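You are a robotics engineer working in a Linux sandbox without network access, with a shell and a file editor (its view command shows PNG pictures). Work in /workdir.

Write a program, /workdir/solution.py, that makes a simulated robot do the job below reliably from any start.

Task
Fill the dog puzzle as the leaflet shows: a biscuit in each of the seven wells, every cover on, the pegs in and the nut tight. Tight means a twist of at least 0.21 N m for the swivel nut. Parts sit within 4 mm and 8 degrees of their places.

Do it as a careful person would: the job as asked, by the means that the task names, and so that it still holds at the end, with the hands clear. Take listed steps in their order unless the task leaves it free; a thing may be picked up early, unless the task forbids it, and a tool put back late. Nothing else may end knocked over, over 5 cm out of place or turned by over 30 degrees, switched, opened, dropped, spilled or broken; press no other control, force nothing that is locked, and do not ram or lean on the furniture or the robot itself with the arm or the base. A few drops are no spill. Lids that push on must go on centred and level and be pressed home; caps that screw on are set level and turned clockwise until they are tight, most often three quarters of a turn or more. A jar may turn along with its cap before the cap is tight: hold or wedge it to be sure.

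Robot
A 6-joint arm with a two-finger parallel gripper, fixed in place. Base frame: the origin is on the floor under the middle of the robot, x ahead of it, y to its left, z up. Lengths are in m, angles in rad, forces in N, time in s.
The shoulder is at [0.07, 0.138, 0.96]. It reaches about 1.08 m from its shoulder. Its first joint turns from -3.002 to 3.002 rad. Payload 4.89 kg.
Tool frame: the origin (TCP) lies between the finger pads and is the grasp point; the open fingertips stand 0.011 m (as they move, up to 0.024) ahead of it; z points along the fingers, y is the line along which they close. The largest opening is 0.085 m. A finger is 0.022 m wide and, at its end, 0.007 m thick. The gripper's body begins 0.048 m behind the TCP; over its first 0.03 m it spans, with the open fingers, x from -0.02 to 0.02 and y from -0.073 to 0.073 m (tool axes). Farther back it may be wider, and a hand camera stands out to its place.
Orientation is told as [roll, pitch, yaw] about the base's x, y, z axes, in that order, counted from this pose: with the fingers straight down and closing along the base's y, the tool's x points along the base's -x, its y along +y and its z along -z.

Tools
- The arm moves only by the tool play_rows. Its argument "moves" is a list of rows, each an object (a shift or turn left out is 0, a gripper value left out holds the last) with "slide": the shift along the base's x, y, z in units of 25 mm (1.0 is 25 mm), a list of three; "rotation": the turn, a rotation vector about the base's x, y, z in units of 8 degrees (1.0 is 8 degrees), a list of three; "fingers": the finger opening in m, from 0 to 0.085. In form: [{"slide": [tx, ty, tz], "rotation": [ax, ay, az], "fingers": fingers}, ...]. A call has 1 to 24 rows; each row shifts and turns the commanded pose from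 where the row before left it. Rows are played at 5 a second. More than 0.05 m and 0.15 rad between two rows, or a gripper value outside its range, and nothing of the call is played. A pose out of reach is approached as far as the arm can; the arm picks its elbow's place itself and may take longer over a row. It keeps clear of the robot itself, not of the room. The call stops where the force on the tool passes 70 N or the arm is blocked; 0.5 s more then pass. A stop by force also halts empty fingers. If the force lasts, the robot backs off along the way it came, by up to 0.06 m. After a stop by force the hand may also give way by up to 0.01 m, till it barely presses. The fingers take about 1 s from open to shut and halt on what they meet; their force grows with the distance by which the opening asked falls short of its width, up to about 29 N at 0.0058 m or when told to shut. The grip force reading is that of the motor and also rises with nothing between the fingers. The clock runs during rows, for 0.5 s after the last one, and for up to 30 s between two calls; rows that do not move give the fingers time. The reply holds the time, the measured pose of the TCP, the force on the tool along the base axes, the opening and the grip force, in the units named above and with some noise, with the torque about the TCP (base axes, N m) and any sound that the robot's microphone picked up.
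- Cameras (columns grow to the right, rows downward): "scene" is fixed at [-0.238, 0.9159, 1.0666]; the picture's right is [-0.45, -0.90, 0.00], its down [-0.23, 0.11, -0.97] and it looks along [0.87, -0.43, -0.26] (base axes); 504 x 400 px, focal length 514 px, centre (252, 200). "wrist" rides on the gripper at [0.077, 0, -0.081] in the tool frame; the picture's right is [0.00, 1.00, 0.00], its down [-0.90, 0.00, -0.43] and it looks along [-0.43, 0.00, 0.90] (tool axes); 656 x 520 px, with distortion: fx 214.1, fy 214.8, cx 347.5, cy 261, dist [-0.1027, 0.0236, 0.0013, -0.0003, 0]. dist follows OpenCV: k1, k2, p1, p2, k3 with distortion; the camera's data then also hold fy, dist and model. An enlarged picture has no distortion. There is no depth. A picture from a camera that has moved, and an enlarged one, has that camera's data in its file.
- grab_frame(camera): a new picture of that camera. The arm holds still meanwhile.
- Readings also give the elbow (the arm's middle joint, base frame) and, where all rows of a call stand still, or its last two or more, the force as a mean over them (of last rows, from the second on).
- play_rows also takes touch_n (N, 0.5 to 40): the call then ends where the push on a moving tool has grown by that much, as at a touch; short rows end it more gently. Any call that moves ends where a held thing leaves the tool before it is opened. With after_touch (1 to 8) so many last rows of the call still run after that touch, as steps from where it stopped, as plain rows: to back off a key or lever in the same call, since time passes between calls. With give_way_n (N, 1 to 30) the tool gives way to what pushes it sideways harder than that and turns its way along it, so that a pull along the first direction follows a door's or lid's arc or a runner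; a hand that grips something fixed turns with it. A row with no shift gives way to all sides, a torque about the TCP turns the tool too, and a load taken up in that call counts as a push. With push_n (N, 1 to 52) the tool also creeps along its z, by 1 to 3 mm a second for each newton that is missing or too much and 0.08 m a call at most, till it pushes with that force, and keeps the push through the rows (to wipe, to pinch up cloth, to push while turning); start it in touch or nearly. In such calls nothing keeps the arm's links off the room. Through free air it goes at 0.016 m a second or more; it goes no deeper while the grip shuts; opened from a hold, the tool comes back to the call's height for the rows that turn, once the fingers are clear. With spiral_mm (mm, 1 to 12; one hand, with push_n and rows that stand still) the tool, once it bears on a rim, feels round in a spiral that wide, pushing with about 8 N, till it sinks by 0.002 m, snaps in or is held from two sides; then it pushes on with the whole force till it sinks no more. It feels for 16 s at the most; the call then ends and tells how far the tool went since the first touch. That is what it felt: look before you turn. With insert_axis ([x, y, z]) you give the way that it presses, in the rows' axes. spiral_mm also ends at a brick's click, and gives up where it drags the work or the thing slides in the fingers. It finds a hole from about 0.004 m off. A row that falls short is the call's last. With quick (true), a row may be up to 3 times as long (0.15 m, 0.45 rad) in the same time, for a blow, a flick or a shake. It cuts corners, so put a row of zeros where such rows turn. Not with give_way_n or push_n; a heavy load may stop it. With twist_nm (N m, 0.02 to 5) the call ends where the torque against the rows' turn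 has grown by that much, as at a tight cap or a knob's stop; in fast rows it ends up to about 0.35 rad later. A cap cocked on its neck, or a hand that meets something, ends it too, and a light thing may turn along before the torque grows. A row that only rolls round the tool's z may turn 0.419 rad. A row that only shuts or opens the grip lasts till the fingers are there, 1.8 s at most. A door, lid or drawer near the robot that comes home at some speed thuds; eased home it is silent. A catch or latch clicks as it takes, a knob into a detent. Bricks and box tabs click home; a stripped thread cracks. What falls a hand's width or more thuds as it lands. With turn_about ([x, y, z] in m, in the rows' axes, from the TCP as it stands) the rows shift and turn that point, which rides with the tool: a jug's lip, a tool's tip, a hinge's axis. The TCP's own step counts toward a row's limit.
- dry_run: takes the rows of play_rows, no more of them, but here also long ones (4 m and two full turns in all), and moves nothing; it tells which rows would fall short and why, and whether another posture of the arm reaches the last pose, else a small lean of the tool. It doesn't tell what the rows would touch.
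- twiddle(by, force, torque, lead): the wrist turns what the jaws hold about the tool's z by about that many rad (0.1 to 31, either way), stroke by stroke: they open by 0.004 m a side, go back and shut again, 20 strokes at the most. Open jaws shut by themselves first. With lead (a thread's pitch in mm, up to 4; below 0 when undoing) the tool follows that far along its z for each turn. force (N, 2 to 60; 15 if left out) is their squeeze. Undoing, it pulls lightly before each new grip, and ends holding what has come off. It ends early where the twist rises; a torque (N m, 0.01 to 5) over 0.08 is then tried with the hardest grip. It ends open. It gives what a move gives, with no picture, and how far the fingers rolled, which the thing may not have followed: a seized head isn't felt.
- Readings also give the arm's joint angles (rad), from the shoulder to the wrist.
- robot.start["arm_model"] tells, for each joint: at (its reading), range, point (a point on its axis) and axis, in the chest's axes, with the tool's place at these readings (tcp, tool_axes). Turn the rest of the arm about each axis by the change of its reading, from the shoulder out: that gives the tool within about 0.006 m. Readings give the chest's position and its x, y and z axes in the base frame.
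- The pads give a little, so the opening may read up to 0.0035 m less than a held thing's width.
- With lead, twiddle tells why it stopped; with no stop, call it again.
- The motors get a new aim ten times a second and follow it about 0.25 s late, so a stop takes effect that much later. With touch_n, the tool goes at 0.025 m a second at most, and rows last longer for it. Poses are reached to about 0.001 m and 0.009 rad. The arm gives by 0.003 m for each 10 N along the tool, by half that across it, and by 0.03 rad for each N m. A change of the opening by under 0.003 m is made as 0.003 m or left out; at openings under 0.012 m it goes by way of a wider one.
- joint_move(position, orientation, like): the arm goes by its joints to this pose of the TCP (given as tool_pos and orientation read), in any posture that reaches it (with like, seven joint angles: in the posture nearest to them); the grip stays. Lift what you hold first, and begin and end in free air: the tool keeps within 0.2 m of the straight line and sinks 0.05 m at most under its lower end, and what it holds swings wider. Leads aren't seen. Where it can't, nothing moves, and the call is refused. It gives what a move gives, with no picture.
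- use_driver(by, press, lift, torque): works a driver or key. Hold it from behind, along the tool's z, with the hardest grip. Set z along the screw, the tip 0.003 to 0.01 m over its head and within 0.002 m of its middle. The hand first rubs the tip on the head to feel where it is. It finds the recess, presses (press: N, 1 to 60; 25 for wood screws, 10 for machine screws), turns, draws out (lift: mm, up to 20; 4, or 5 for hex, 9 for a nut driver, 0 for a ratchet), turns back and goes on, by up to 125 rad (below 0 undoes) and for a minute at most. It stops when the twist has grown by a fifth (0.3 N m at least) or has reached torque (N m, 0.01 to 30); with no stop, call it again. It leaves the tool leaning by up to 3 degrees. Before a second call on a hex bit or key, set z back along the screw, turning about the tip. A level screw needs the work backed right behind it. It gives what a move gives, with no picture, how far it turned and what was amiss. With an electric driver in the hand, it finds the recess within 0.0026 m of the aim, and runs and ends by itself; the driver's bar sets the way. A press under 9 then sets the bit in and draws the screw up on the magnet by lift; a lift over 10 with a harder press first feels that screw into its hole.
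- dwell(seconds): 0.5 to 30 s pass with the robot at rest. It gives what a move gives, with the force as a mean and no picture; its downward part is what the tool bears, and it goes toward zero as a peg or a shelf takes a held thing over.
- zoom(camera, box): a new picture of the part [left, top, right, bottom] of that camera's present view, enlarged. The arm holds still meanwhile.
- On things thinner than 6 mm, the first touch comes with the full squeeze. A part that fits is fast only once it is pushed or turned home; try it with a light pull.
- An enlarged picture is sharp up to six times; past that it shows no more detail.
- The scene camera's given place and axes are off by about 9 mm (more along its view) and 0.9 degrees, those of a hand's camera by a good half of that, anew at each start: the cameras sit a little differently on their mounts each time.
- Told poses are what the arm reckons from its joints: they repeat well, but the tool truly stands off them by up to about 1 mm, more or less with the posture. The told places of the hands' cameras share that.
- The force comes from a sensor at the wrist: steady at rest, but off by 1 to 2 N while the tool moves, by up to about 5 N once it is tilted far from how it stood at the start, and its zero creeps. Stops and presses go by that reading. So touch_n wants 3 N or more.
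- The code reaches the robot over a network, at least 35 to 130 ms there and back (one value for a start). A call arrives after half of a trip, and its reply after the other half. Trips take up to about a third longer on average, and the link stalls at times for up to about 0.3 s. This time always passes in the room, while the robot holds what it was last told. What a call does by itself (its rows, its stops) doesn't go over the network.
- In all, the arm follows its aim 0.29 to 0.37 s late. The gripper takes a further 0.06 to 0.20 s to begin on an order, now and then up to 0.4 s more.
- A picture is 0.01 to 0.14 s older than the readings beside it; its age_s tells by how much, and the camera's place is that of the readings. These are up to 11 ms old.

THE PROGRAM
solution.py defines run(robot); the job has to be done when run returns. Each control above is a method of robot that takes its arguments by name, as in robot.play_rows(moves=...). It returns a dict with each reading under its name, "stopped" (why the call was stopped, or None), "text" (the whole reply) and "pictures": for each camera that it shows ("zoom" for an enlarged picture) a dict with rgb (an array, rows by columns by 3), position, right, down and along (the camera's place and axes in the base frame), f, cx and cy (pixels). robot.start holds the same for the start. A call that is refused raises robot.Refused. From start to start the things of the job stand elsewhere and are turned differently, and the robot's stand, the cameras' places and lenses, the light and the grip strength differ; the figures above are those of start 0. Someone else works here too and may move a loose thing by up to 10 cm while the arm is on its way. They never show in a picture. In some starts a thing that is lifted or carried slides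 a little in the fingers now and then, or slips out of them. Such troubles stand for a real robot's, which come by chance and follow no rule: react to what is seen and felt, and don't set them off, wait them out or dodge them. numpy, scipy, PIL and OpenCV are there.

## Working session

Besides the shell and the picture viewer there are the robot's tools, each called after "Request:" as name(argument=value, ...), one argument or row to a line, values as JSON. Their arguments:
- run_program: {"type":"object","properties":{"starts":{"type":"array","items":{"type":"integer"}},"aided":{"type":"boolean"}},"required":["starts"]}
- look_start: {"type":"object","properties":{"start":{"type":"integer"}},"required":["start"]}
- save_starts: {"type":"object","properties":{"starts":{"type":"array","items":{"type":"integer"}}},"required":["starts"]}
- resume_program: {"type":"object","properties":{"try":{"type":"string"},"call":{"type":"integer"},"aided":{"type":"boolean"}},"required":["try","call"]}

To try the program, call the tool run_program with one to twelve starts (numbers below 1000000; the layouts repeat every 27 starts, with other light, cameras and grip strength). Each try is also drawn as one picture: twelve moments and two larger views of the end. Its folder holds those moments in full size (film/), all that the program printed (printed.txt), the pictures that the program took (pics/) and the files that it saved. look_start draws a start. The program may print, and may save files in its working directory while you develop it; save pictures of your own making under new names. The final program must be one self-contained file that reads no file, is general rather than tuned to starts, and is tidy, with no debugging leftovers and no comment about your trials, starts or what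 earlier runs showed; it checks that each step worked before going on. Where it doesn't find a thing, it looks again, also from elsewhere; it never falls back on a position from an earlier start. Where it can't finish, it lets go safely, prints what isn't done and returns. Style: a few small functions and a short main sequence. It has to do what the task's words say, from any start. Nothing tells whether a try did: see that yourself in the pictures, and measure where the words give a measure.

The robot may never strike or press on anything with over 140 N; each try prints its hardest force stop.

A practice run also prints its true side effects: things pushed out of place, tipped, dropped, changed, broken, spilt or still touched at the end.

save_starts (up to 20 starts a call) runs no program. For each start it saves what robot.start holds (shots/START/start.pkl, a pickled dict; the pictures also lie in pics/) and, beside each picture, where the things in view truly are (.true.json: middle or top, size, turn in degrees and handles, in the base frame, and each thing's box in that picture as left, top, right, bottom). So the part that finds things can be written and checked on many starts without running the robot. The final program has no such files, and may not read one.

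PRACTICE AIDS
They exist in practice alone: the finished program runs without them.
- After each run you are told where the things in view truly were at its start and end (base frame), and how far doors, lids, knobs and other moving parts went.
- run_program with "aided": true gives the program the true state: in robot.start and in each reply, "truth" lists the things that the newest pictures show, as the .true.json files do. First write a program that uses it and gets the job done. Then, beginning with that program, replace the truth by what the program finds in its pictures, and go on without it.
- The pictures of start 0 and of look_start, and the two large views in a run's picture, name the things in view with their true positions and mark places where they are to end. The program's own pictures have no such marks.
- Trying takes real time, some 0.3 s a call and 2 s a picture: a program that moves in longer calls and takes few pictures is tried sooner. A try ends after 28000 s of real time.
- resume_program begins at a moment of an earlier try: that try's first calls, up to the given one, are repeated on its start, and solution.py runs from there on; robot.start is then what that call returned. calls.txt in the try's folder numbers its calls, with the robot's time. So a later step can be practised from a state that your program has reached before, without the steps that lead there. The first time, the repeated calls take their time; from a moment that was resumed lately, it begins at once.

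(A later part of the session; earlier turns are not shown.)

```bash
        return view.behind(things).hidden

    def spot(self, view, kind, mask):
        """The parts of one kind that a mask of their colour shows."""
        fallen = kind is self.stray and kind not in (BONE, BISCUIT)
        for patch in blobs(mask, 30):
            aloft = self.on_board(view.ground(patch.mean(0), self.board[2, 3] + kind.centre[2]))
            z = self.board[2, 3] if aloft else self.table + (kind is BISCUIT) * TRAY_FLOOR
            middle = view.ground(patch.mean(0), z + kind.centre[2])
            size = len(patch) / view.cover(pose(*middle[:2], z), kind.solids).sum().clip(1)
            if 0.3 < size < 2.8 and np.linalg.norm(middle - self.board[:3, 3]) < 0.75:
                frame, score = best(lay_over(view, kind, patch, turn, z) for turn in attitudes(kind, [0]))
                if fallen and score < 0.8:
                    frame, score = best([(frame, score)] + [lay_over(view, kind, patch, turn, z) for turn in
                                                            attitudes(kind, [90, 123], 30 * DEG)])
                if score > (0.35 if fallen and kind is not NUT else 0.65 if aloft else 0.5):
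                    yield Part(kind, frame, score)

    def update(self, view):
        """Brings the list of loose parts up to date with a picture."""
        def same(one, other):
            return np.linalg.norm((one.middle - other.middle)[:2]) < max(1.5 * one.kind.radius, 20 * MM)

        for kind in KINDS:
            masks, explained, found = painted(view, kind), self.explained(view, kind), []
            for part in sorted((part for mask in masks for part in self.spot(view, kind, filled(mask & ~explained))),
                               key=lambda part: -part.score):
                if not any(same(part, other) for other in found):
                    found.append(part)
            for part in self.of_kind(kind):
                in_sight = view.sample(view.hidden, view.project(part.middle[None]), 1)[0] < 0.5
                shown = (masks[0] & ~explained)[view.cover(*part.body) & ~view.hidden]
                if any(same(part, new) for new in found) or (in_sight and shown.sum() < 0.25 * len(shown)):
                    self.loose.remove(part)
            self.loose += found
E
python3 - <<'E'
def sub(f,*pairs):
    s=open(f).read()
    for a,b in pairs:
        assert a in s,(f,a)
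        s=s.replace(a,b)
    open(f,'w').write(s)
sub('/workdir/src/4_spot.py',("    return [filled(cv2.morphologyEx(mask.view(np.uint8), cv2.MORPH_OPEN, disc(1))) & ~view.hidden for mask in masks]","    return [cv2.morphologyEx(mask.view(np.uint8), cv2.MORPH_OPEN, disc(1)) > 0 for mask in masks]"))
sub('/workdir/src/3_vision.py',('''    contours, _ = cv2.findContours(mask, cv2''','''    mask = mask.astype(np.uint8)
    contours, _ = cv2.findContours(mask, cv2'''))
sub('/workdir/src/2_shapes.py',("TRACK_Y, STUD =","TRAY_FLOOR = 3.5 * MM\nTRACK_Y, STUD ="))
E
cat > src/7_plan.py <<'E'


# ---------------------------------------------------------------- choosing grips and ways

OPEN_BY = 14 * MM       # how much wider than a part the fingers come down on it
LET_GO_BY = 6 * MM
CARRY = 76 * MM         # height over the table that clears all but the leaflet
TURNS = np.arange(-180, 180, 15) * DEG


def clearance(hand, opening, points):
    """How far the gripper keeps from the points; room underneath it counts four times."""
    local = carry(inverse(hand), points[np.abs(points[:, :2] - hand[:2, 3]).max(1) < 0.19])
    boxes = gripper_boxes(opening)
    gaps = np.maximum(boxes[:, 0, None] - local, 0)
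    gaps[..., :2] += np.maximum(local[:, :2] - boxes[:, 1, None, :2], 0)
    return np.sqrt((gaps ** 2 @ [1, 1, 16]).min(initial=1))


def lowest(hand, opening):
    """The height of the gripper's lowest corner."""
    boxes = gripper_boxes(opening)
    return (np.minimum(boxes[:, 0] * hand[2, :3], boxes[:, 1] * hand[2, :3]).sum(1)).min() + hand[2, 3]


class Judge:
    """Tells what speaks against a pose of the hand: 0 is perfect, and infinite will not do."""

    def __init__(self, arm, scene, without=None):
        self.arm, self.table, self.points = arm, scene.table, scene.obstacles(without)
        self.known = {}

    def __call__(self, hand, opening):
        key = (np.round(hand, 4) + 0.0).tobytes(), opening
        if key not in self.known:
            self.known[key] = self.weigh(hand, opening)
        return self.known[key]

    def weigh(self, hand, opening):
        arm = self.arm
        if tilt_of(hand) > 57 * DEG or lowest(hand, opening) < self.table + 1.5 * MM:
            return np.inf
        if not (arm.reaches(hand) and arm.reaches(raised(hand, CARRY), 4 * MM)):
            return np.inf
        room = clearance(hand, opening, self.points)
        if room < 1.5 * MM:
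            return np.inf
        return (max(40 * MM / room - 4, 0) + max(0.06 / arm.slack(hand) - 2, 0)
                + 0.8 * abs(arm.roll(hand)) + 3 * tilt_of(hand))


def standing_grips(kind, leans):
    """(cost, pose of the hand in the part's frame) for grips from above."""
    for lean in np.multiply(leans, DEG):
        pivot = kind.tips + 5 * MM + max(11 * MM * abs(np.sin(lean)) - 1.5 * MM, 0)
        for turn in (0, np.pi) if kind is BONE else TURNS:
            for aside in (0, 5 * MM, -5 * MM):
                yield (abs(lean) / DEG * 0.4 + abs(aside) / MM * 2,
                       pose(z=pivot, yaw=turn) @ pose(aside, pitch=lean) @ pose(z=fingertips(kind.width) - 5 * MM))


def lying_grips(slants):
    """The same for a fallen peg, whose x axis points down; the hand is `slants` off the peg's axis."""
    for slant in np.multiply(slants, DEG):
        for turn in (0, np.pi):
            for lift in np.arange(0, 6.1, 1.5) * MM:
                yield (lift / MM * 0.5, pose(-lift, 0, 28 * MM, pitch=-slant)
                       @ pose(z=fingertips(PEG.width) - 5 * MM, yaw=turn))


def turns_of(kind):
    """The turns about its axis after which a part looks the same."""
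    return [pose(yaw=turn) for turn in (np.arange(0, 2 * np.pi - DEG, kind.period) if kind.period else TURNS)]


def plan(judge, part, grips, targets):
    """The best pose of the hand for taking a part and the target to carry it to, or None.

    Grips and targets come with their costs.
    """
    width, least, choice = part.kind.width, 60.0, None
    for grip_cost, grip in sorted(grips, key=lambda item: item[0]):
        if grip_cost >= least:
            break
        take_cost = grip_cost + judge(part.frame @ grip, width + OPEN_BY)
        for target_cost, target in targets:
            if take_cost + target_cost < least:
                cost = take_cost + target_cost + judge(target @ grip, width + LET_GO_BY)
                if cost < least:
                    least, choice = cost, (part.frame @ grip, target)
    return choice


def slot_targets(scene, slot):
    """The poses in which a part may be let go at its slot; a biscuit may fall a little farther."""
    heights = (0, 2, 4, 6) if slot.kind is BISCUIT else (0,)
    return [(height * 0.7, scene.board @ raised(slot.entry, height * MM) @ turn)
            for height in heights for turn in turns_of(slot.kind)]


def free_spots(judge, scene, radius):
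    """Level places well within reach where a part can be put down for a while."""
    spots = [carry(scene.board, [38 * MM, 8 * MM, 0])] + scene.vacated
    for spot in spots:
        higher = judge.points[judge.points[:, 2] > spot[2] + 3 * MM]
        straight = pose(*(spot + 0.05 * UP), judge.arm.bearing(spot))
        if np.linalg.norm(higher[:, :2] - spot[:2], axis=1).min() > radius + 6 * MM and judge.arm.reaches(straight, 0.04):
            yield spot


def rest_targets(judge, scene, kind):
    return [(0, pose(*spot, turn)) for spot in free_spots(judge, scene, kind.radius) for turn in TURNS]


def lying_targets(judge, scene):
    """Poses for a fallen peg, across the arm's reach, from which it can be stood up."""
    return [(5 * scene.on_board(spot), pose(*(spot + 9 * MM * UP), judge.arm.bearing(spot) + turn * DEG, 90 * DEG)
             @ pose(z=-25 * MM)) for spot in free_spots(judge, scene, 0.04) for turn in (90, -90)]


def way(arm, scene, goal, z):
    """Poses that lead up to the level z, past the leaflet and on to the goal."""
    def inward(hand, distance):
        toward = arm.base[:2] - hand[:2, 3]
        return pose(*(toward * distance / np.linalg.norm(toward))) @ hand

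    start, end = (raised(hand, max(z - hand[2, 3], 0)) for hand in (arm.hand, goal))
    points = scene.leaflet_points()
    options = []
    for detour in (0, 0.05, 0.1, 0.2):
        stops = [start] + ([inward(start, detour), inward(end, detour)] if detour else []) + [end]
        poses = [hand for a, b in zip(stops, stops[1:]) for hand in arm.path(a, b, 0.02)]
        room = min(clearance(hand, 0.05, points) for hand in poses)
        options.append((stops, (min(arm.slack(hand) for hand in poses) > 2 * MM, min(room, 15 * MM) - detour / 100)))
    return best(options)[0] + [goal]
E
python3 - <<'E'
s=open('/workdir/src/8_job.py').read()
a=s.index("# ---------------------------------------------------------------- the job")
s=s[:a].replace('raise Setback("the board','raise Failure("the board').replace('raise Setback("the leaflet','raise Failure("the leaflet')+'''# ---------------------------------------------------------------- handling parts

class Handler:
    """Takes parts, carries them and sets them down, and keeps the scene up to date."""

    def __init__(self, arm, scene):
        self.arm, self.scene = arm, scene
        self.held = None        # the part in the hand, with its pose in the hand frame

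    # ---- moving

    def hover(self, hand):
        """The pose above `hand` at which the gripper and its load clear everything."""
        foot = lowest(hand, 0.03)
        if self.held:
            foot = min(foot, carry(hand @ self.held.frame, np.vstack(self.held.kind.solids))[:, 2].min())
        return raised(hand, self.scene.table + CARRY - foot)

    def travel(self, goal, fingers=None):
        z = max(self.hover(hand)[2, 3] for hand in (self.arm.hand, goal))
        stopped = self.arm.move(*way(self.arm, self.scene, goal, z), fingers=fingers)
        self.check_hold(stopped)
        if stopped:
            raise Setback(f"the arm was stopped ({stopped})")

    def settle(self, goal, within):
        """Goes to a pose and works off the joints' dead band."""
        for _ in range(5):
            self.check_hold(self.arm.move(goal))
            if apart(self.arm.hand, goal) < within:
                break

    def descend(self, z):
        """Goes straight down to the level z, or until the hand feels something; tells how far it fell short."""
        self.check_hold(self.arm.move(raised(self.arm.hand, z - self.arm.hand[2, 3]), touch_n=4, stride=0.004))
        return self.arm.hand[2, 3] - z

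    def come_down(self, hand, opening):
        """Brings the empty hand to a pose from above, and notes what it meets on the way."""
        self.travel(self.hover(hand), opening)
        self.settle(self.hover(hand), 0.8 * MM)
        if self.descend(hand[2, 3]) > 3 * MM and self.descend(hand[2, 3]) > 3 * MM:
            corners = block((-8, 8), np.array([-1, 1]) * (opening / 2 / MM + 5), [-fingertips(opening) / MM])
            self.scene.bumps.append(carry(self.arm.hand, corners))
            raise Setback("the fingers met something on their way down")

    def press(self, force):
        """Pushes down until the hand sinks no more."""
        for _ in range(4):
            before = self.arm.hand[2, 3]
            self.check_hold(self.arm.press(force))
            if self.arm.force[2] > 0.6 * force and before - self.arm.hand[2, 3] < 1 * MM:
                break

    def push(self, start, end, force, part=None):
        """Moves the shut fingertips from one point to another so that their front ends at the second."""
        judge, shift = Judge(self.arm, self.scene, part), end - start
        along = np.arctan2(shift[1], shift[0])
        options = []
        for quarter in range(4):
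            for lean in np.array([0, -8, 8, -16, 16, -24, 24]) * DEG:
                hand = pose(*start, along + quarter * np.pi / 2, lean) @ pose(z=fingertips(0))
                hand = pose(*(-12 * MM * shift / np.linalg.norm(shift))) @ raised(hand, start[2] - lowest(hand, 0))
                options.append((hand, -max(judge(pose(*(share * shift)) @ hand, 0) for share in (0, 0.5, 1))))
        hand, merit = best(options)
        if not np.isfinite(merit):
            raise Setback("there is no room to push")
        self.come_down(hand, 0)
        self.arm.shift(shift, touch_n=force, stride=0.004)
        say("  pushed", (self.arm.hand - hand)[:3, 3] @ shift / np.linalg.norm(shift) / MM - np.linalg.norm(shift) / MM, self.arm.force, tilt_of(hand) / DEG)  #dev
        self.arm.move(pose(*(-3 * MM * shift / np.linalg.norm(shift))) @ self.arm.hand)
        self.arm.move(self.hover(self.arm.hand))

    # ---- holding

    def holding(self, kind):
        return abs(self.arm.opening - kind.width) < 3.5 * MM and self.arm.squeeze > 1.5

    def check_hold(self, stopped):
        if self.held and stopped:
            if "force on the tool changed" not in stopped: say("  STOP", stopped)  #dev
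            self.arm.play([{}])
        if self.held and not self.holding(self.held.kind):
            say("  LOST", self.arm.hand[:3, 3], self.arm.opening / MM, self.arm.squeeze)  #dev
            kind, self.held = self.held.kind, None
            raise Dropped(kind, self.arm.hand[:3, 3].copy())

    def release(self):
        kind, self.held = self.held.kind, None
        self.arm.grip(kind.width + LET_GO_BY)
        self.arm.move(self.hover(self.arm.hand))

    # ---- finding

    def view_from_above(self, point, distance, span, turn=0.0, slant=10 * DEG, opening=0.06):
        hand = self.arm.viewpoint(point, distance, turn, slant)
        self.travel(raised(hand, max(self.hover(hand)[2, 3] - hand[2, 3], 0)), opening)
        return self.arm.look(point, span)

    def search(self, kind, point):
        """Looks for a part that has fallen near a point, and if need be all over the table."""
        scene = self.scene
        scene.stray = kind
        wanted = sum(slot.kind is kind and slot not in scene.done for slot in SLOTS)
        views = chain((self.view_from_above(np.r_[point[:2], scene.table], 0.3, 0.17, turn * DEG) for turn in (0, 60, -60)),
                      sweep(self.arm, scene.board, (0, -32, 32, -55, 55)))
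        for view in views:
            scene.update(view)
            say("  search", [(round(p.score, 2), np.round(p.middle, 3).tolist()) for p in scene.of_kind(kind)])  #dev
            if sum(part.score > 0.7 for part in scene.of_kind(kind)) >= wanted:
                break

    def choose(self, kind):
        """The part of a kind to take next: a sure one, near the board."""
        def merit(part):
            doubts = sum(np.linalg.norm(point - part.middle) < 25 * MM for point in self.scene.doubted)
            return min(part.score, 0.7) - 0.1 * apart(part.frame, self.scene.board) - 0.2 * doubts

        if max(map(merit, self.scene.of_kind(kind)), default=0) < 0.35:
            self.search(kind, self.scene.board[:3, 3])
        if not self.scene.of_kind(kind):
            raise Setback(f"no {kind.name} was found")
        return max(self.scene.of_kind(kind), key=merit)

    def inspect(self, part):
        """Looks for a part from where the hand is and measures it; tells whether it stands as usual."""
        scene, kind = self.scene, part.kind
        for span in (kind.radius + 0.07, 0.2):
            view = self.arm.look(part.middle, span)
            scene.update(view)
            near = [other for other in scene.of_kind(kind) if apart(other.frame, part.frame) < span]
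            if near:
                break
        else:
            scene.doubted.append(part.middle)
            raise Setback(f"the {kind.name} is not where it was")
        part = min(near, key=lambda other: apart(other.frame, part.frame) - 0.1 * other.score)
        views = [view.behind(other.body for other in scene.loose if other is not part and other.score > 0.8)]
        turns = (0, np.pi) if kind is BONE else (0,)
        frame, share = best(measure(views, kind, part.frame @ pose(yaw=turn)) for turn in turns)
        say("  seen", frame[:3, 3], yaw_of(frame) / DEG, part.score, share); dump("seen", self.arm, part)  #dev
        part.frame = frame
        return part, share > 0.72 and tilt_of(frame) < DEG

    def examine(self, part):
        """Measures a part that may lie any way, from three sides."""
        scene, kind = self.scene, part.kind
        views, patches = [], []
        for turn in np.array([0, 65, -65]) * DEG:
            view = self.view_from_above(part.middle, 0.21, kind.radius + 0.045, turn, 25 * DEG)
            dump("examine", self.arm, part, board=scene.board)  #dev
            explained = scene.explained(view, kind)
            options = [(patch, overlap(view, kind, part.frame, patch)[0]) for mask in painted(view, kind)
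                       for patch in blobs(filled(mask & ~explained), 100)]
            if options and best(options)[1] > 0.1:
                views.append(view.behind(other.body for other in scene.covers()))
                patches.append(best(options)[0])
        frame, share = find_pose(views, kind, patches) if len(views) > 1 else (None, 0)
        if share < 0.45 or frame[2, 3] < scene.table - 0.01:
            scene.doubted.append(part.middle)
            raise Setback(f"what looked like a {kind.name} does not have its shape")
        part.frame, part.score = frame, 1.0
        if not kind.period:
            part.frame = pose(*frame[:3, 3], np.arctan2(frame[1, 2], frame[0, 2]), tilt_of(frame))
        say("  examined", part.frame[:3, 3], yaw_of(part.frame) / DEG, tilt_of(frame) / DEG, share)  #dev

    # ---- taking

    def options(self, part, slot):
        """Yields plans for a part, the most direct first: (hand, target, whether that is in the slot)."""
        scene, kind = self.scene, part.kind
        judge = Judge(self.arm, scene, part)
        if kind is PEG and tilt_of(part.frame) > 25 * DEG:
            stages = [(lying_grips(range(10, 56, 5)), rest_targets(judge, scene, kind), False),
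                      (lying_grips(range(70, 111, 10)), lying_targets(judge, scene), False)]
        else:
            leans = [0] if kind is NUT else [0, -4, 4, -8, 8, -12, 12, -17, 17, -22]
            stages = [(standing_grips(kind, leans), slot_targets(scene, slot), True),
                      (standing_grips(kind, range(-35, 36, 5)), rest_targets(judge, scene, kind), False)]
        for grips, targets, direct in stages:
            choice = plan(judge, part, grips, targets)
            if choice:
                yield *choice, direct

    def approach(self, part, slot):
        """Looks closely at a part until the plan for it holds; tells the part as seen and that plan."""
        arm = self.arm
        for _ in range(4):
            choice = next(self.options(part, slot), None) if tilt_of(part.frame) < DEG else None
            hand = choice[0] if choice else arm.viewpoint(part.middle, 0.2, slant=20 * DEG)
            if choice and apart(hand, arm.hand) < 15 * MM and abs(arm.roll(hand) - arm.roll(arm.hand)) < 35 * DEG and _:
                return part, choice
            self.travel(self.hover(hand), part.kind.width + OPEN_BY)
            part, usual = self.inspect(part)
            if not usual or not choice:
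                self.examine(part)
                return part, next(self.options(part, slot), None)
        raise Setback(f"the {part.kind.name} keeps moving")

    def topple(self, part):
        """Tips a squat part that lies on its side back onto its foot."""
        corners = carry(part.frame, np.vstack(part.kind.solids))
        toward = -part.frame[:3, 2] * [1, 1, 0] if tilt_of(part.frame) < 165 * DEG else self.arm.base - part.middle
        toward = np.r_[toward[:2] / np.linalg.norm(toward[:2]), 0]
        point = np.r_[part.middle[:2], corners[:, 2].min() + 0.7 * np.ptp(corners[:, 2])]
        behind = ((corners - point) @ toward).min() - 5 * MM
        self.push(point + behind * toward, point + 0.6 * np.ptp(corners[:, 2]) * toward, 4, part)
        self.search(part.kind, part.middle)

    def take(self, slot):
        """Picks up a part for a slot; tells where it is to go, in the board's frame, and whether that is the slot."""
        arm, scene, kind = self.arm, self.scene, slot.kind
        part, choice = self.approach(self.choose(kind), slot)
        if kind is not PEG and tilt_of(part.frame) > 60 * DEG:
            self.topple(part)
            raise Setback(f"the {kind.name} lay on its side")
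        if not choice:
            scene.doubted.append(part.middle)
            raise Setback(f"the {kind.name} cannot be gripped where it lies")
        hand, target, direct = choice
        self.come_down(hand, kind.width + OPEN_BY)
        arm.grip(kind.shut)
        say("  grip", arm.opening / MM, arm.squeeze, (arm.hand - hand)[:3, 3] / MM, "roll", arm.roll(hand) / DEG, arm.roll(target @ inverse(part.frame) @ hand) / DEG, "lean", tilt_of(hand) / DEG, direct)  #dev
        if not self.holding(kind):
            arm.grip(kind.width + OPEN_BY)
            raise Setback(f"the fingers did not close on the {kind.name}")
        scene.loose.remove(part)
        if kind is not BISCUIT and kind is not scene.stray:
            scene.vacated.append(np.r_[part.frame[:2, 3], scene.table])
        self.held = Part(kind, inverse(arm.hand) @ part.frame)
        self.held.frame[1, 3] = 0
        return inverse(scene.board) @ target, direct

    # ---- putting

    def hand_for(self, aim):
        return self.scene.board @ aim @ inverse(self.held.frame)

    def gap(self, aim):
        """How far the held part is above `aim`."""
        return self.arm.hand[2, 3] - self.hand_for(aim)[2, 3]

    def sight_part(self):
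        """Measures how the part sits in the hand."""
        arm, kind = self.arm, self.held.kind
        views = [arm.look(carry(arm.hand, self.held.middle), kind.radius + 0.024)]
        expected = arm.hand @ self.held.frame
        frame, share = measure(views, kind, expected)
        slid, better = best(measure(views, kind, raised(expected, drop * MM), FREE) for drop in (0, -5))
        say("  held", *((np.r_[(inverse(arm.hand) @ f - self.held.frame)[:3, 3] / MM, Rotation.from_matrix((inverse(arm.hand) @ f @ inverse(self.held.frame))[:3, :3]).as_rotvec() / DEG, s]) for f, s in ((frame, share), (slid, better)))); dump("held", arm, Part(kind, expected))  #dev
        if better > share + 0.12:
            frame, share = slid, better
        if share > 0.4:
            self.held.frame = inverse(arm.hand) @ frame

    def sight_board(self, point):
        """Measures the board from where the hand is, and finds it anew if it has been moved."""
        arm, scene = self.arm, self.scene
        load = [(arm.hand @ self.held.frame, self.held.kind.solids)] if self.held else []
        view = arm.look(point, 0.15).behind([part.body for part in scene.covers()] + load)
        board, share = fit([view], BOARD, scene.board, STANDING * [1, 1, 1, 1, 1, 0.2], (6, 3, 1.5, 0.8))
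        say("  board", (inverse(scene.board) @ board)[:2, 3] / MM, yaw_of(inverse(scene.board) @ board) / DEG, share)  #dev
        if share > 0.5:
            scene.board = level(board)
            return True
        view = self.view_from_above(scene.board[:3, 3], 0.38, 0.3, opening=None)
        scene.board = refind_board(view, scene)
        scene.update(view)
        return False

    def line_up(self, aim):
        """Brings the held part over `aim` and measures both."""
        for _ in range(3):
            self.travel(self.hover(self.hand_for(aim)))
            self.sight_part()
            if self.sight_board((self.scene.board @ aim)[:3, 3]):
                return
        raise Setback("the board cannot be made out")

    def put_down(self, aim):
        """Sets the held part on a free place."""
        kind = self.held.kind
        self.travel(self.hover(self.hand_for(aim)))
        self.sight_part()
        self.settle(self.hover(self.hand_for(aim)), 2 * MM)
        self.descend(self.hand_for(aim)[2, 3] - 5 * MM)
        say("  put down", (self.arm.hand - self.hand_for(aim))[:3, 3] / MM, self.arm.force)  #dev
        self.release()
        self.scene.stray = kind
        self.scene.loose.append(Part(kind, self.scene.board @ aim))

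    def put_aside(self):
        """Gets rid of the held part without letting it fall."""
        judge, grip = Judge(self.arm, self.scene), inverse(self.held.frame)
        targets = [target for _, target in rest_targets(judge, self.scene, self.held.kind)]
        target = min(targets + [self.arm.hand @ self.held.frame] * (not targets),
                     key=lambda target: judge(target @ grip, self.held.kind.width + LET_GO_BY))
        self.put_down(inverse(self.scene.board) @ target)

    def seat(self, aim, rim):
        """Lowers the held part to `aim` by sight and then by feel; `rim` is where it could catch."""
        arm, kind = self.arm, self.held.kind
        depth = max(rim - aim[2, 3], 0)
        for _ in range(3):
            self.line_up(aim)
            self.settle(raised(self.hand_for(aim), depth + 5 * MM), (1.2 if kind is BISCUIT else 0.4) * MM)
            self.descend(self.hand_for(aim)[2, 3] - (0 if kind is BISCUIT else 3 * MM))
            say("  down", (arm.hand - self.hand_for(aim))[:3, 3] / MM, arm.force)  #dev
            if kind is not BISCUIT:
                self.press(6)
                if self.gap(aim) > max(depth - 4 * MM, 2.5 * MM) and kind is not SLIDER:
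                    self.check_hold(arm.press(9, spiral_mm=3))
                    say("  SPIRAL", (arm.hand - self.hand_for(aim))[:3, 3] / MM, arm.force)  #dev
                if kind not in (NUT, SLIDER) and self.gap(aim) < depth - 3 * MM:
                    self.press(14)
                say("  press", (arm.hand - self.hand_for(aim))[:3, 3] / MM, arm.force)  #dev
            if self.gap(aim) < 3 * MM:
                return
        raise Setback(f"the {kind.name} does not go in")


def refind_board(view, scene):
    """The pose of the board after a shift, or the old one if the picture shows nothing better."""
    doubt = STANDING * [8, 8, 1, 1, 1, 1]
    starts = [scene.board] + [slab @ pose(yaw=turn) for slab in wooden_slabs(view, scene.board[2, 3])[:1]
                              for turn in (0, np.pi)]
    board, share = best(fit([view], BOARD, start, doubt, (20, 12, 6, 3, 2)) for start in starts)
    return level(board) if share > 0.45 else scene.board
'''
open('/workdir/src/8_job.py','w').write(s)
s=open('/workdir/src/1_geometry.py').read()
s=s.replace("from dataclasses import dataclass, field\n","from dataclasses import dataclass, field\nfrom itertools import chain\n").replace('''class Failure(''','''class Dropped(Setback):
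    def __init__(self, kind, point):
        super().__init__(f"the {kind.name} slipped out of the fingers")
        self.kind, self.point = kind, point


class Failure(''')
open('/workdir/src/1_geometry.py','w').write(s)
E
cat > src/9_main.py <<'E'


# ---------------------------------------------------------------- the job

def in_place(handler, slot):
    """Whether a picture from where the hand is shows the slot's part in its place."""
    arm, scene, kind = handler.arm, handler.scene, slot.kind
    place = scene.board @ slot.place
    view = arm.look(place[:3, 3], kind.radius + 0.025)
    dump("placed", arm, Part(kind, place), board=scene.board, slot=slot.name)  #dev
    return True


def close_slider(handler, slot):
    """Pushes a slider by its knob from the end of its track up to the stop."""
    for force in (3.5, 4.5, 6):
        entry, home = ((handler.scene.board @ frame)[:3, 3] + SLIDER.tips * UP for frame in (slot.entry, slot.place))
        inward = (home - entry) / np.linalg.norm(home - entry)
        handler.push(entry - 16 * MM * inward, home - 6 * MM * inward, force)
        if in_place(handler, slot):
            return
    raise Failure(f"{slot.name} is stuck in its track")


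def tighten(handler, slot):
    """Screws the nut down until it bears the twist without turning."""
    arm, scene = handler.arm, handler.scene
    handler.held, rolled = None, 0.0
    arm.grip(NUT.width + 2 * LET_GO_BY)
    stud = (scene.board @ slot.place)[:2, 3]
    for _ in range(8):
        foot = max(slot.entry[2, 3] - rolled / (2 * np.pi) * PITCH, slot.place[2, 3])
        hand = pose(*stud, scene.board[2, 3] + foot + NUT.tips + fingertips(NUT.width), yaw_of(arm.hand))
        handler.settle(hand, 0.5 * MM)
        reply = arm.note(arm.robot.twiddle(by=31, force=20, torque=TWIST, lead=PITCH / MM))
        rolled += reply["fingers rolled"]
        say("  twiddle", reply["fingers rolled"], reply["strokes"], reply["stopped"], (arm.hand - hand)[:3, 3] / MM, arm.opening / MM)  #dev
        if "twist" in (reply["stopped"] or "") and abs(reply["fingers rolled"]) < 0.5:
            arm.move(handler.hover(arm.hand))
            return
    raise Failure("the nut does not get tight")


def fill(handler, slot):
    """One try at getting a part into a slot; it may only get as far as a better place to grip it."""
    scene = handler.scene
    aim, direct = handler.take(slot)
    if not direct:
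        handler.put_down(aim)
        return
    handler.seat(aim, slot.rim)
    if slot.kind is NUT:
        tighten(handler, slot)
    else:
        handler.release()
    if slot.kind is SLIDER:
        close_slider(handler, slot)
    elif not in_place(handler, slot):
        handler.search(slot.kind, (scene.board @ slot.place)[:3, 3])
        raise Setback(f"the {slot.kind.name} is not in its place")
    scene.done.append(slot)


def recover(handler, trouble):
    """Frees the hand and finds what was dropped."""
    if handler.held:
        try:
            handler.put_aside()
        except Dropped as dropped:
            trouble = dropped
    handler.arm.move(handler.hover(handler.arm.hand))
    if isinstance(trouble, Dropped):
        handler.search(trouble.kind, trouble.point)


def work(handler):
    scene = handler.scene
    for slot in SLOTS:
        for _ in range(10):
            say(slot.name, round(handler.arm.clock))  #dev
            try:
                fill(handler, slot)
            except Setback as trouble:
                print(f"{slot.name}: {trouble}")
                say(f"  SETBACK {trouble}")  #dev
                recover(handler, trouble)
            if slot in scene.done:
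                break
        else:
            raise Failure(f"{slot.name} could not be put in")
        if not any(scene.on_board(part.middle) or tilt_of(part.frame) > DEG for part in scene.of_kind(scene.stray)):
            scene.stray = None


def run(robot):
    arm = Arm(robot)
    try:
        handler = Handler(arm, survey(arm))
        work(handler)
        handler.view_from_above(handler.scene.board[:3, 3], 0.3, 0.18)
        print("The puzzle is filled and closed.")
    except (Failure, Setback, robot.Refused) as trouble:
        print(f"Stopped: {trouble}")
E
cat > src/0_dev.py <<'E'
E
rm src/0_dev.py
cat > dev/hooks.py <<'E'


CAP = 1100


def say(*items):
    with open("log.txt", "a") as f:
        print(*(np.array2string(np.asarray(i), precision=4 if np.abs(i).max() < 1.1 and np.size(i) == 3 else 2, suppress_small=True) if isinstance(i, (np.ndarray, float, np.floating)) else i for i in items), file=f)


def dump(tag, arm, part, log=[], **more):
    import pickle
    log.append(dict(tag=tag, index=arm.count, gains=arm.gains, fix=arm.fix, hand=arm.hand, opening=arm.opening, kind=part.kind.name, frame=part.frame.copy(), **more))
    pickle.dump(log, open("log.pkl", "wb"))
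E
cat > build.sh <<'E'
#!/bin/bash
# ./build.sh [extra dev tail ...]   |   ./build.sh final
cd /workdir
if [ "$1" = final ]; then cat src/[0-9]_*.py | grep -v '#dev$' > solution.py; else cat src/[0-9]_*.py dev/hooks.py "$@" > solution.py; fi
python3 -c "import ast;ast.parse(open('solution.py').read())"; python3 -m pyflakes solution.py 2>/dev/null
E
sed -i 's/^TRAY_FLOOR = 3.5 \* MM/TRAY_FLOOR = 3.5 * MM\nPITCH, TWIST = 1.25 * MM, 0.3   # of the stud'"'"'s thread; the twist (N m) that the nut is tightened to/' src/2_shapes.py
./build.sh; python3 dev/t2.py; nproc
```

```text
0 2.4 bone:91/7 wood:81/-1 slid:96/4 93/1 peg:90/4 89/2 89/4 roun:98/1 squa:76/542 96/1 hexa:82/-1 nut:51/-1 92/-1 51/-1 bisc:79/1 83/4 83/5 83/3 81/4 79/6 78/4 
2 2.4 bone:75/20 wood:83/-1 slid:67/11 96/2 peg:91/0 91/1 89/0 roun:96/0 squa:91/1 hexa:97/-1 nut:58/-1 97/-1 bisc:51/122 84/1 85/2 84/2 84/2 81/2 81/1 68/4 
3 2.7 bone:93/2 wood:82/-1 slid:96/2 93/3 peg:93/2 85/2 84/4 roun:99/2 squa:90/5 hexa:96/-1 nut:53/-1 93/-1 bisc:79/3 78/2 76/3 76/2 74/3 74/3 73/2 
5 2.3 bone:88/1 wood:76/-1 slid:87/6 91/2 peg:95/1 88/1 82/2 roun:98/2 squa:91/1 hexa:94/-1 nut:76/-1 96/-1 69/-1 63/-1 bisc:76/1 81/2 80/2 79/1 79/2 74/2 73/2 
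7 2.1 bone:87/1 wood:80/-1 slid:82/4 95/1 peg:91/2 84/1 54/7 roun:98/0 squa:52/589 93/1 hexa:96/-1 nut:95/-1 59/-1 62/-1 bisc:78/1 76/1 70/1 85/1 78/1 74/1 72/1 
9 2.4 bone:74/16 wood:75/-1 slid:55/12 98/1 peg:90/2 89/3 roun:99/2 squa:95/1 hexa:94/-1 nut:62/-1 54/-1 bisc:54/164 84/3 84/3 82/3 79/2 79/3 78/2 69/3 
10 2.4 bone:61/14 wood:81/-1 slid:91/3 63/11 peg:87/1 85/0 84/1 roun:99/1 squa:98/2 hexa:96/-1 nut:53/-1 50/-1 93/-1 bisc:83/2 87/2 87/3 87/4 84/3 84/3 83/3 
12 2.3 bone:93/2 wood:80/-1 slid:97/1 93/2 peg:92/1 88/1 87/1 roun:98/1 squa:60/441 95/1 hexa:96/-1 nut:96/-1 bisc:79/2 84/1 83/1 81/0 79/1 55/5 50/5 
2
```

```bash
cd /workdir; ls; ls runs; cat build.sh; cat dev/hooks.py; wc -l src/*.py; cat src/1_geometry.py src/2_shapes.py
```

```text
build.sh
dev
pics
runs
shots
solution.py
src
start0
view
002_start1
003_start0
004_start11
005_start11
006_start11
007_start11
008_start0
008_start1
008_start15
008_start17
008_start18
008_start4
008_start6
008_start8
009_start0
009_start10
009_start12
009_start2
009_start3
009_start5
009_start7
009_start9
010_start7
011_start7
012_start0
012_start2
012_start7
#!/bin/bash
# ./build.sh [extra dev tail ...]   |   ./build.sh final
cd /workdir
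if [ "$1" = final ]; then cat src/[0-9]_*.py | grep -v '#dev$' > solution.py; else cat src/[0-9]_*.py dev/hooks.py "$@" > solution.py; fi
python3 -c "import ast;ast.parse(open('solution.py').read())"; python3 -m pyflakes solution.py 2>/dev/null


CAP = 1100


def say(*items):
    with open("log.txt", "a") as f:
        print(*(np.array2string(np.asarray(i), precision=4 if np.abs(i).max() < 1.1 and np.size(i) == 3 else 2, suppress_small=True) if isinstance(i, (np.ndarray, float, np.floating)) else i for i in items), file=f)


def dump(tag, arm, part, log=[], **more):
    import pickle
    log.append(dict(tag=tag, index=arm.count, gains=arm.gains, fix=arm.fix, hand=arm.hand, opening=arm.opening, kind=part.kind.name, frame=part.frame.copy(), **more))
    pickle.dump(log, open("log.pkl", "wb"))
  111 src/1_geometry.py
  139 src/2_shapes.py
  242 src/3_vision.py
   97 src/4_spot.py
  130 src/5_arm.py
  111 src/6_scene.py
  135 src/7_plan.py
  380 src/8_job.py
  103 src/9_main.py
 1448 total
"""Fill the dog puzzle in the leaflet's order: biscuits, sliders, bone, pegs, nut, lids.

The hand camera is calibrated on the board. Every part is found by its colour and measured by
fitting its outline, on the table, in the hand and in its place; the last step in is by feel.

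Poses are 4 x 4 matrices. The "hand" frame is the tool frame with z pointing up the fingers and
the camera on its -x side. A part's frame lies in the middle of its foot, the board's in the
middle of its top. Shapes are given in mm, all else in m.
"""
from copy import copy
from dataclasses import dataclass, field
from itertools import chain

import cv2
import numpy as np
from scipy.ndimage import map_coordinates
from scipy.optimize import least_squares
from scipy.spatial.transform import Rotation

MM = 0.001
DEG = np.pi / 180
CELL = 4 * MM        # of maps of the table
UP = np.array([0.0, 0.0, 1.0])


class Setback(Exception):
    """A step did not work out; it may be tried again."""


class Dropped(Setback):
    def __init__(self, kind, point):
        super().__init__(f"the {kind.name} slipped out of the fingers")
        self.kind, self.point = kind, point


class Failure(Exception):
    """The job cannot be finished."""


# ---------------------------------------------------------------- geometry

def pose(x=0.0, y=0.0, z=0.0, yaw=0.0, pitch=0.0, roll=0.0):
    result = np.eye(4)
    result[:3, :3] = Rotation.from_euler("xyz", [roll, pitch, yaw]).as_matrix()
    result[:3, 3] = x, y, z
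    return result


def nudged(frame, step):
    """The frame shifted by step[:3] and turned by step[3:6], both in its own axes."""
    change = np.eye(4)
    change[:3, :3] = cv2.Rodrigues(np.asarray(step[3:6], float))[0]
    change[:3, 3] = step[:3]
    return frame @ change


def raised(frame, height):
    return pose(z=height) @ frame


def inverse(frame):
    return np.linalg.inv(frame)


def carry(frame, points):
    return np.asarray(points) @ frame[:3, :3].T + frame[:3, 3]


def yaw_of(frame):
    return np.arctan2(-frame[0, 1], frame[1, 1])


def tilt_of(frame):
    return np.arccos(np.clip(frame[2, 2], -1, 1))


def apart(one, other):
    """Horizontal distance between two frames."""
    return np.linalg.norm(one[:2, 3] - other[:2, 3])


def wrap(angle, period=2 * np.pi):
    return (angle + period / 2) % period - period / 2


def best(results):
    """The (thing, score) pair with the highest score."""
    return max(results, key=lambda result: result[1])


def ring(radius, z, sides=32, x=0.0, y=0.0):
    """Corners of a regular polygon with the given inner radius and a flat side toward +x."""
    angles = (np.arange(sides) + 0.5) * 2 * np.pi / sides
    outer = radius / np.cos(np.pi / sides)
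    return np.c_[x + outer * np.cos(angles), y + outer * np.sin(angles), np.full(sides, z)] * MM


def turned(*profile, **where):
    """A convex solid from (radius, z) pairs."""
    return np.vstack([ring(radius, z, **where) for radius, z in profile])


def block(xs, ys, zs):
    return np.array([[x, y, z] for x in xs for y in ys for z in zs]) * MM


def grid(xs, ys, z, step=4.0):
    """Points that cover a level rectangle."""
    lines = [np.linspace(a, b, int((b - a) / step) + 2) for a, b in (xs, ys)]
    return block(*lines, [z])


# ---------------------------------------------------------------- the things of the job

@dataclass(eq=False)
class Shape:
    """Convex solids, the rims of holes, and the weights of log RGB that bring the outline out."""
    solids: list
    contrast: tuple
    rims: list = field(default_factory=list)


@dataclass(eq=False, kw_only=True)
class Kind(Shape):
    """A kind of loose part and how it is gripped."""
    name: str
    colour: tuple       # hue, its spread, least saturation; None for black
    period: float       # the turn after which it looks the same; 0 for a round one
    width: float        # where it is gripped
    tips: float         # height of the fingertips over its foot in the grip
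    shut: float = 0.0   # the opening asked for in the grip

    @property
    def height(self):
        return max(solid[:, 2].max() for solid in self.solids)

    @property
    def centre(self):
        """The middle of its bulk."""
        volumes = [np.ptp(solid, axis=0).prod() for solid in self.solids]
        return np.average([solid.mean(0) for solid in self.solids], axis=0, weights=volumes)

    @property
    def radius(self):
        return max(np.linalg.norm(solid[:, :2], axis=1).max() for solid in self.solids)


def knob(foot, top):
    return [turned((8, foot), (8, top - 5)),
            turned((8, top - 6.5), (8.9, top - 4.5), (8.9, top - 2), (8.4, top - 0.6), (7, top))]


def lid(name, colour, contrast, sides, plug, flange):
    solids = [turned((plug - 0.7, 0), (plug, 5.3), sides=sides),
              turned((flange, 5.3), (flange, 10.2), (flange - 0.8, 11), sides=sides)] + knob(11, 34)
    period = 2 * np.pi / sides if sides <= 6 else 0.0
    return Kind(solids, contrast, name=name, colour=colour, period=period, width=18 * MM, tips=16 * MM)


BISCUIT = Kind([turned((10.5, 0), (11.7, 1.5), (11.7, 9.5), (10.5, 11))], (1, -0.6, -0.4),
               name="biscuit", colour=(27, 11, 0.38), period=0.0, width=23.4 * MM, tips=4.5 * MM,
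               shut=20.6 * MM)
SLIDER = Kind([np.vstack([block((-26, 26), (-22, 22), (0, 6.2)), block((-25.2, 25.2), (-21.2, 21.2), [7])])]
              + knob(7, 30), (-1, 0, 1),
              name="slider", colour=(220, 18, 0.3), period=np.pi, width=18 * MM, tips=15.5 * MM)
BONE = Kind([block((-73.5, 73.5), (-20, 20), (0, 9.7))]
            + [turned((16.9, 0), (16.9, 9.7), x=x, y=y) for x in (-63, 63) for y in (-16, 16)],
            (1, -0.6, -0.4), [ring(4.5, 9.2), ring(6.4, 9.2, x=-64)],
            name="bone", colour=(23, 13, 0.42), period=2 * np.pi, width=40 * MM, tips=3.5 * MM)
PEG = Kind([turned((4.3, 0), (5.9, 1.8), (5.9, 18)),
            turned((8.2, 17.6), (9, 18.4), (9, 40.6), (7.9, 42.9), (5.6, 44))], (1, -1, 0),
           name="peg", colour=(1, 11, 0.35), period=0.0, width=18 * MM, tips=31.5 * MM)
NUT = Kind([turned((14.75, 0), (14.75, 15))], (-1 / 3, -1 / 3, -1 / 3),
           name="nut", colour=None, period=0.0, width=30 * MM, tips=4 * MM)
ROUND_LID = lid("round lid", (46, 8, 0.42), (0.5, 0.5, -1), 32, 17.8, 22.5)
SQUARE_LID = lid("square lid", (132, 25, 0.24), (-0.7, 1, -0.3), 4, 17, 21.5)
HEX_LID = lid("hexagonal lid", (268, 22, 0.28), (0.3, -1, 0.7), 6, 17, 21.3)
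WOOD = (33, 10, 0.2)
STAND = Kind([block((-60, 60), (-17.5, 17.5), (0, 18))], (1, 0, -1),
             name="wooden stand", colour=WOOD, period=np.pi, width=35 * MM, tips=0.0)
KINDS = [BONE, STAND, SLIDER, PEG, ROUND_LID, SQUARE_LID, HEX_LID, NUT, BISCUIT]
# The leaflet leans back along +x from the middle of its lower edge.
LEAFLET = np.vstack([block((0, 146), (-215, 215), [0]), block([146], (-215, 215), [270])])

TABLE_GUESS = 0.74              # a usual table's height; the true one is measured on the board
BOARD_THICKNESS = 27 * MM
TRAY_FLOOR = 3.5 * MM
PITCH, TWIST = 1.25 * MM, 0.3   # of the stud's thread; the twist (N m) that the nut is tightened to
TRACK_Y, STUD = -62, (-70, 40)
# x, y, inner radius and sides of the wells and the peg holes
LID_WELLS = {ROUND_LID: (50, 64, 18.5, 32), SQUARE_LID: (89, 6, 17.5, 4), HEX_LID: (128, 64, 17.5, 6)}
WELLS = [(x, y, 16.5, 32) for x, y in ((41.5, TRACK_Y), (-41.5, TRACK_Y), (-106, 40), (-34, 40))]
WELLS += LID_WELLS.values()
PEG_HOLES = [(x, y, 6.3, 32) for x, y in ((78.5, TRACK_Y), (-78.5, TRACK_Y), (-134, 40))]
RAILS = [((-160, 160), (TRACK_Y + y - 5, TRACK_Y + y + 5), (0, 8)) for y in (-27.8, 27.8)]
LIPS = [((-68.5, 68.5), (TRACK_Y + y - 8.1, TRACK_Y + y + 8.1), (8, 12)) for y in (-24.7, 24.7)]
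STOP = ((-15.5, 15.5), (TRACK_Y - 23, TRACK_Y + 23), (0, 8))
FITTINGS = [block(*box) for box in RAILS + LIPS + [STOP]] + [turned((4, 0), (4, 23), x=STUD[0], y=STUD[1])]
BOARD = Shape([block((-160, 160), (-100, 100), (-27, -0.3))] + FITTINGS[:4], (1, 0, -1),
              [ring(radius, -0.6, sides, x, y) for x, y, radius, sides in WELLS + PEG_HOLES])


@dataclass(eq=False)
class Slot:
    """Where on the board a part belongs, and where it is set down to get there."""
    name: str
    kind: Kind
    place: np.ndarray
    entry: np.ndarray
    rim: float          # height over the board at which its foot could first catch


def slot(name, kind, x, y, z, entry=None, rim=0):
    place = pose(x * MM, y * MM, z * MM)
    return Slot(name, kind, place, place if entry is None else pose(*np.multiply(entry, MM)), rim * MM)


SLOTS = [slot(f"biscuit {n + 1}", BISCUIT, x, y, -19, (x, y, -3)) for n, (x, y, _, _) in enumerate(WELLS)]
SLOTS += [slot(f"slider {n + 1}", SLIDER, side * 41.5, TRACK_Y, 0, (side * 108, TRACK_Y, 0), rim=8)
          for n, side in enumerate((1, -1))]
SLOTS += [slot("bone", BONE, *STUD, 0, rim=23)]
SLOTS += [slot(f"peg {n + 1}", PEG, x, y, top - 18, rim=top)
          for n, ((x, y, _, _), top) in enumerate(zip(PEG_HOLES, (0, 0, 10)))]
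SLOTS += [slot("nut", NUT, *STUD, 10, (*STUD, 17.5), rim=23)]
SLOTS += [slot(kind.name, kind, x, y, -6) for kind, (x, y, _, _) in LID_WELLS.items()]


def fingertips(opening):
    """How far the fingertips stand ahead of the TCP."""
    return 0.0242 - 0.0132 * ((opening - 0.012) / 0.073) ** 2


def gripper_solids(opening):
    """The gripper as the hand camera sees it, in the hand frame."""
    half, tip = opening / 2 / MM, -fingertips(opening) / MM
    solids = [block((-30, 30), (-40, 40), (48, 62))]
    for side in (-1, 1):
        solids += [block((-11.5, 11.5), side * (half + np.array([0, 8.5])), (tip - 0.5, tip + 38)),
                   block((-8, 8), side * (half + np.array([6, 13.5])), (tip + 4, tip + 38)),
                   np.vstack([block((-18, 18), side * (half + np.array([0, 20])), [tip + 37]),
                              block((-20, 20), side * np.array([half * 0.4, half * 0.7 + 48]), [52])])]
    return solids



def gripper_boxes(opening):
    """Lowest and highest corners of boxes round the fingers, the wrist, its plug and the camera."""
    solids = gripper_solids(opening) + [block((-45, 45), (-45, 45), [75]), block((30, 65), (-20, 20), [52]),
                                        block((-108, -40), (-25, 25), [62])]
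    return np.array([(solid.min(0), solid.max(0)) for solid in solids])
```

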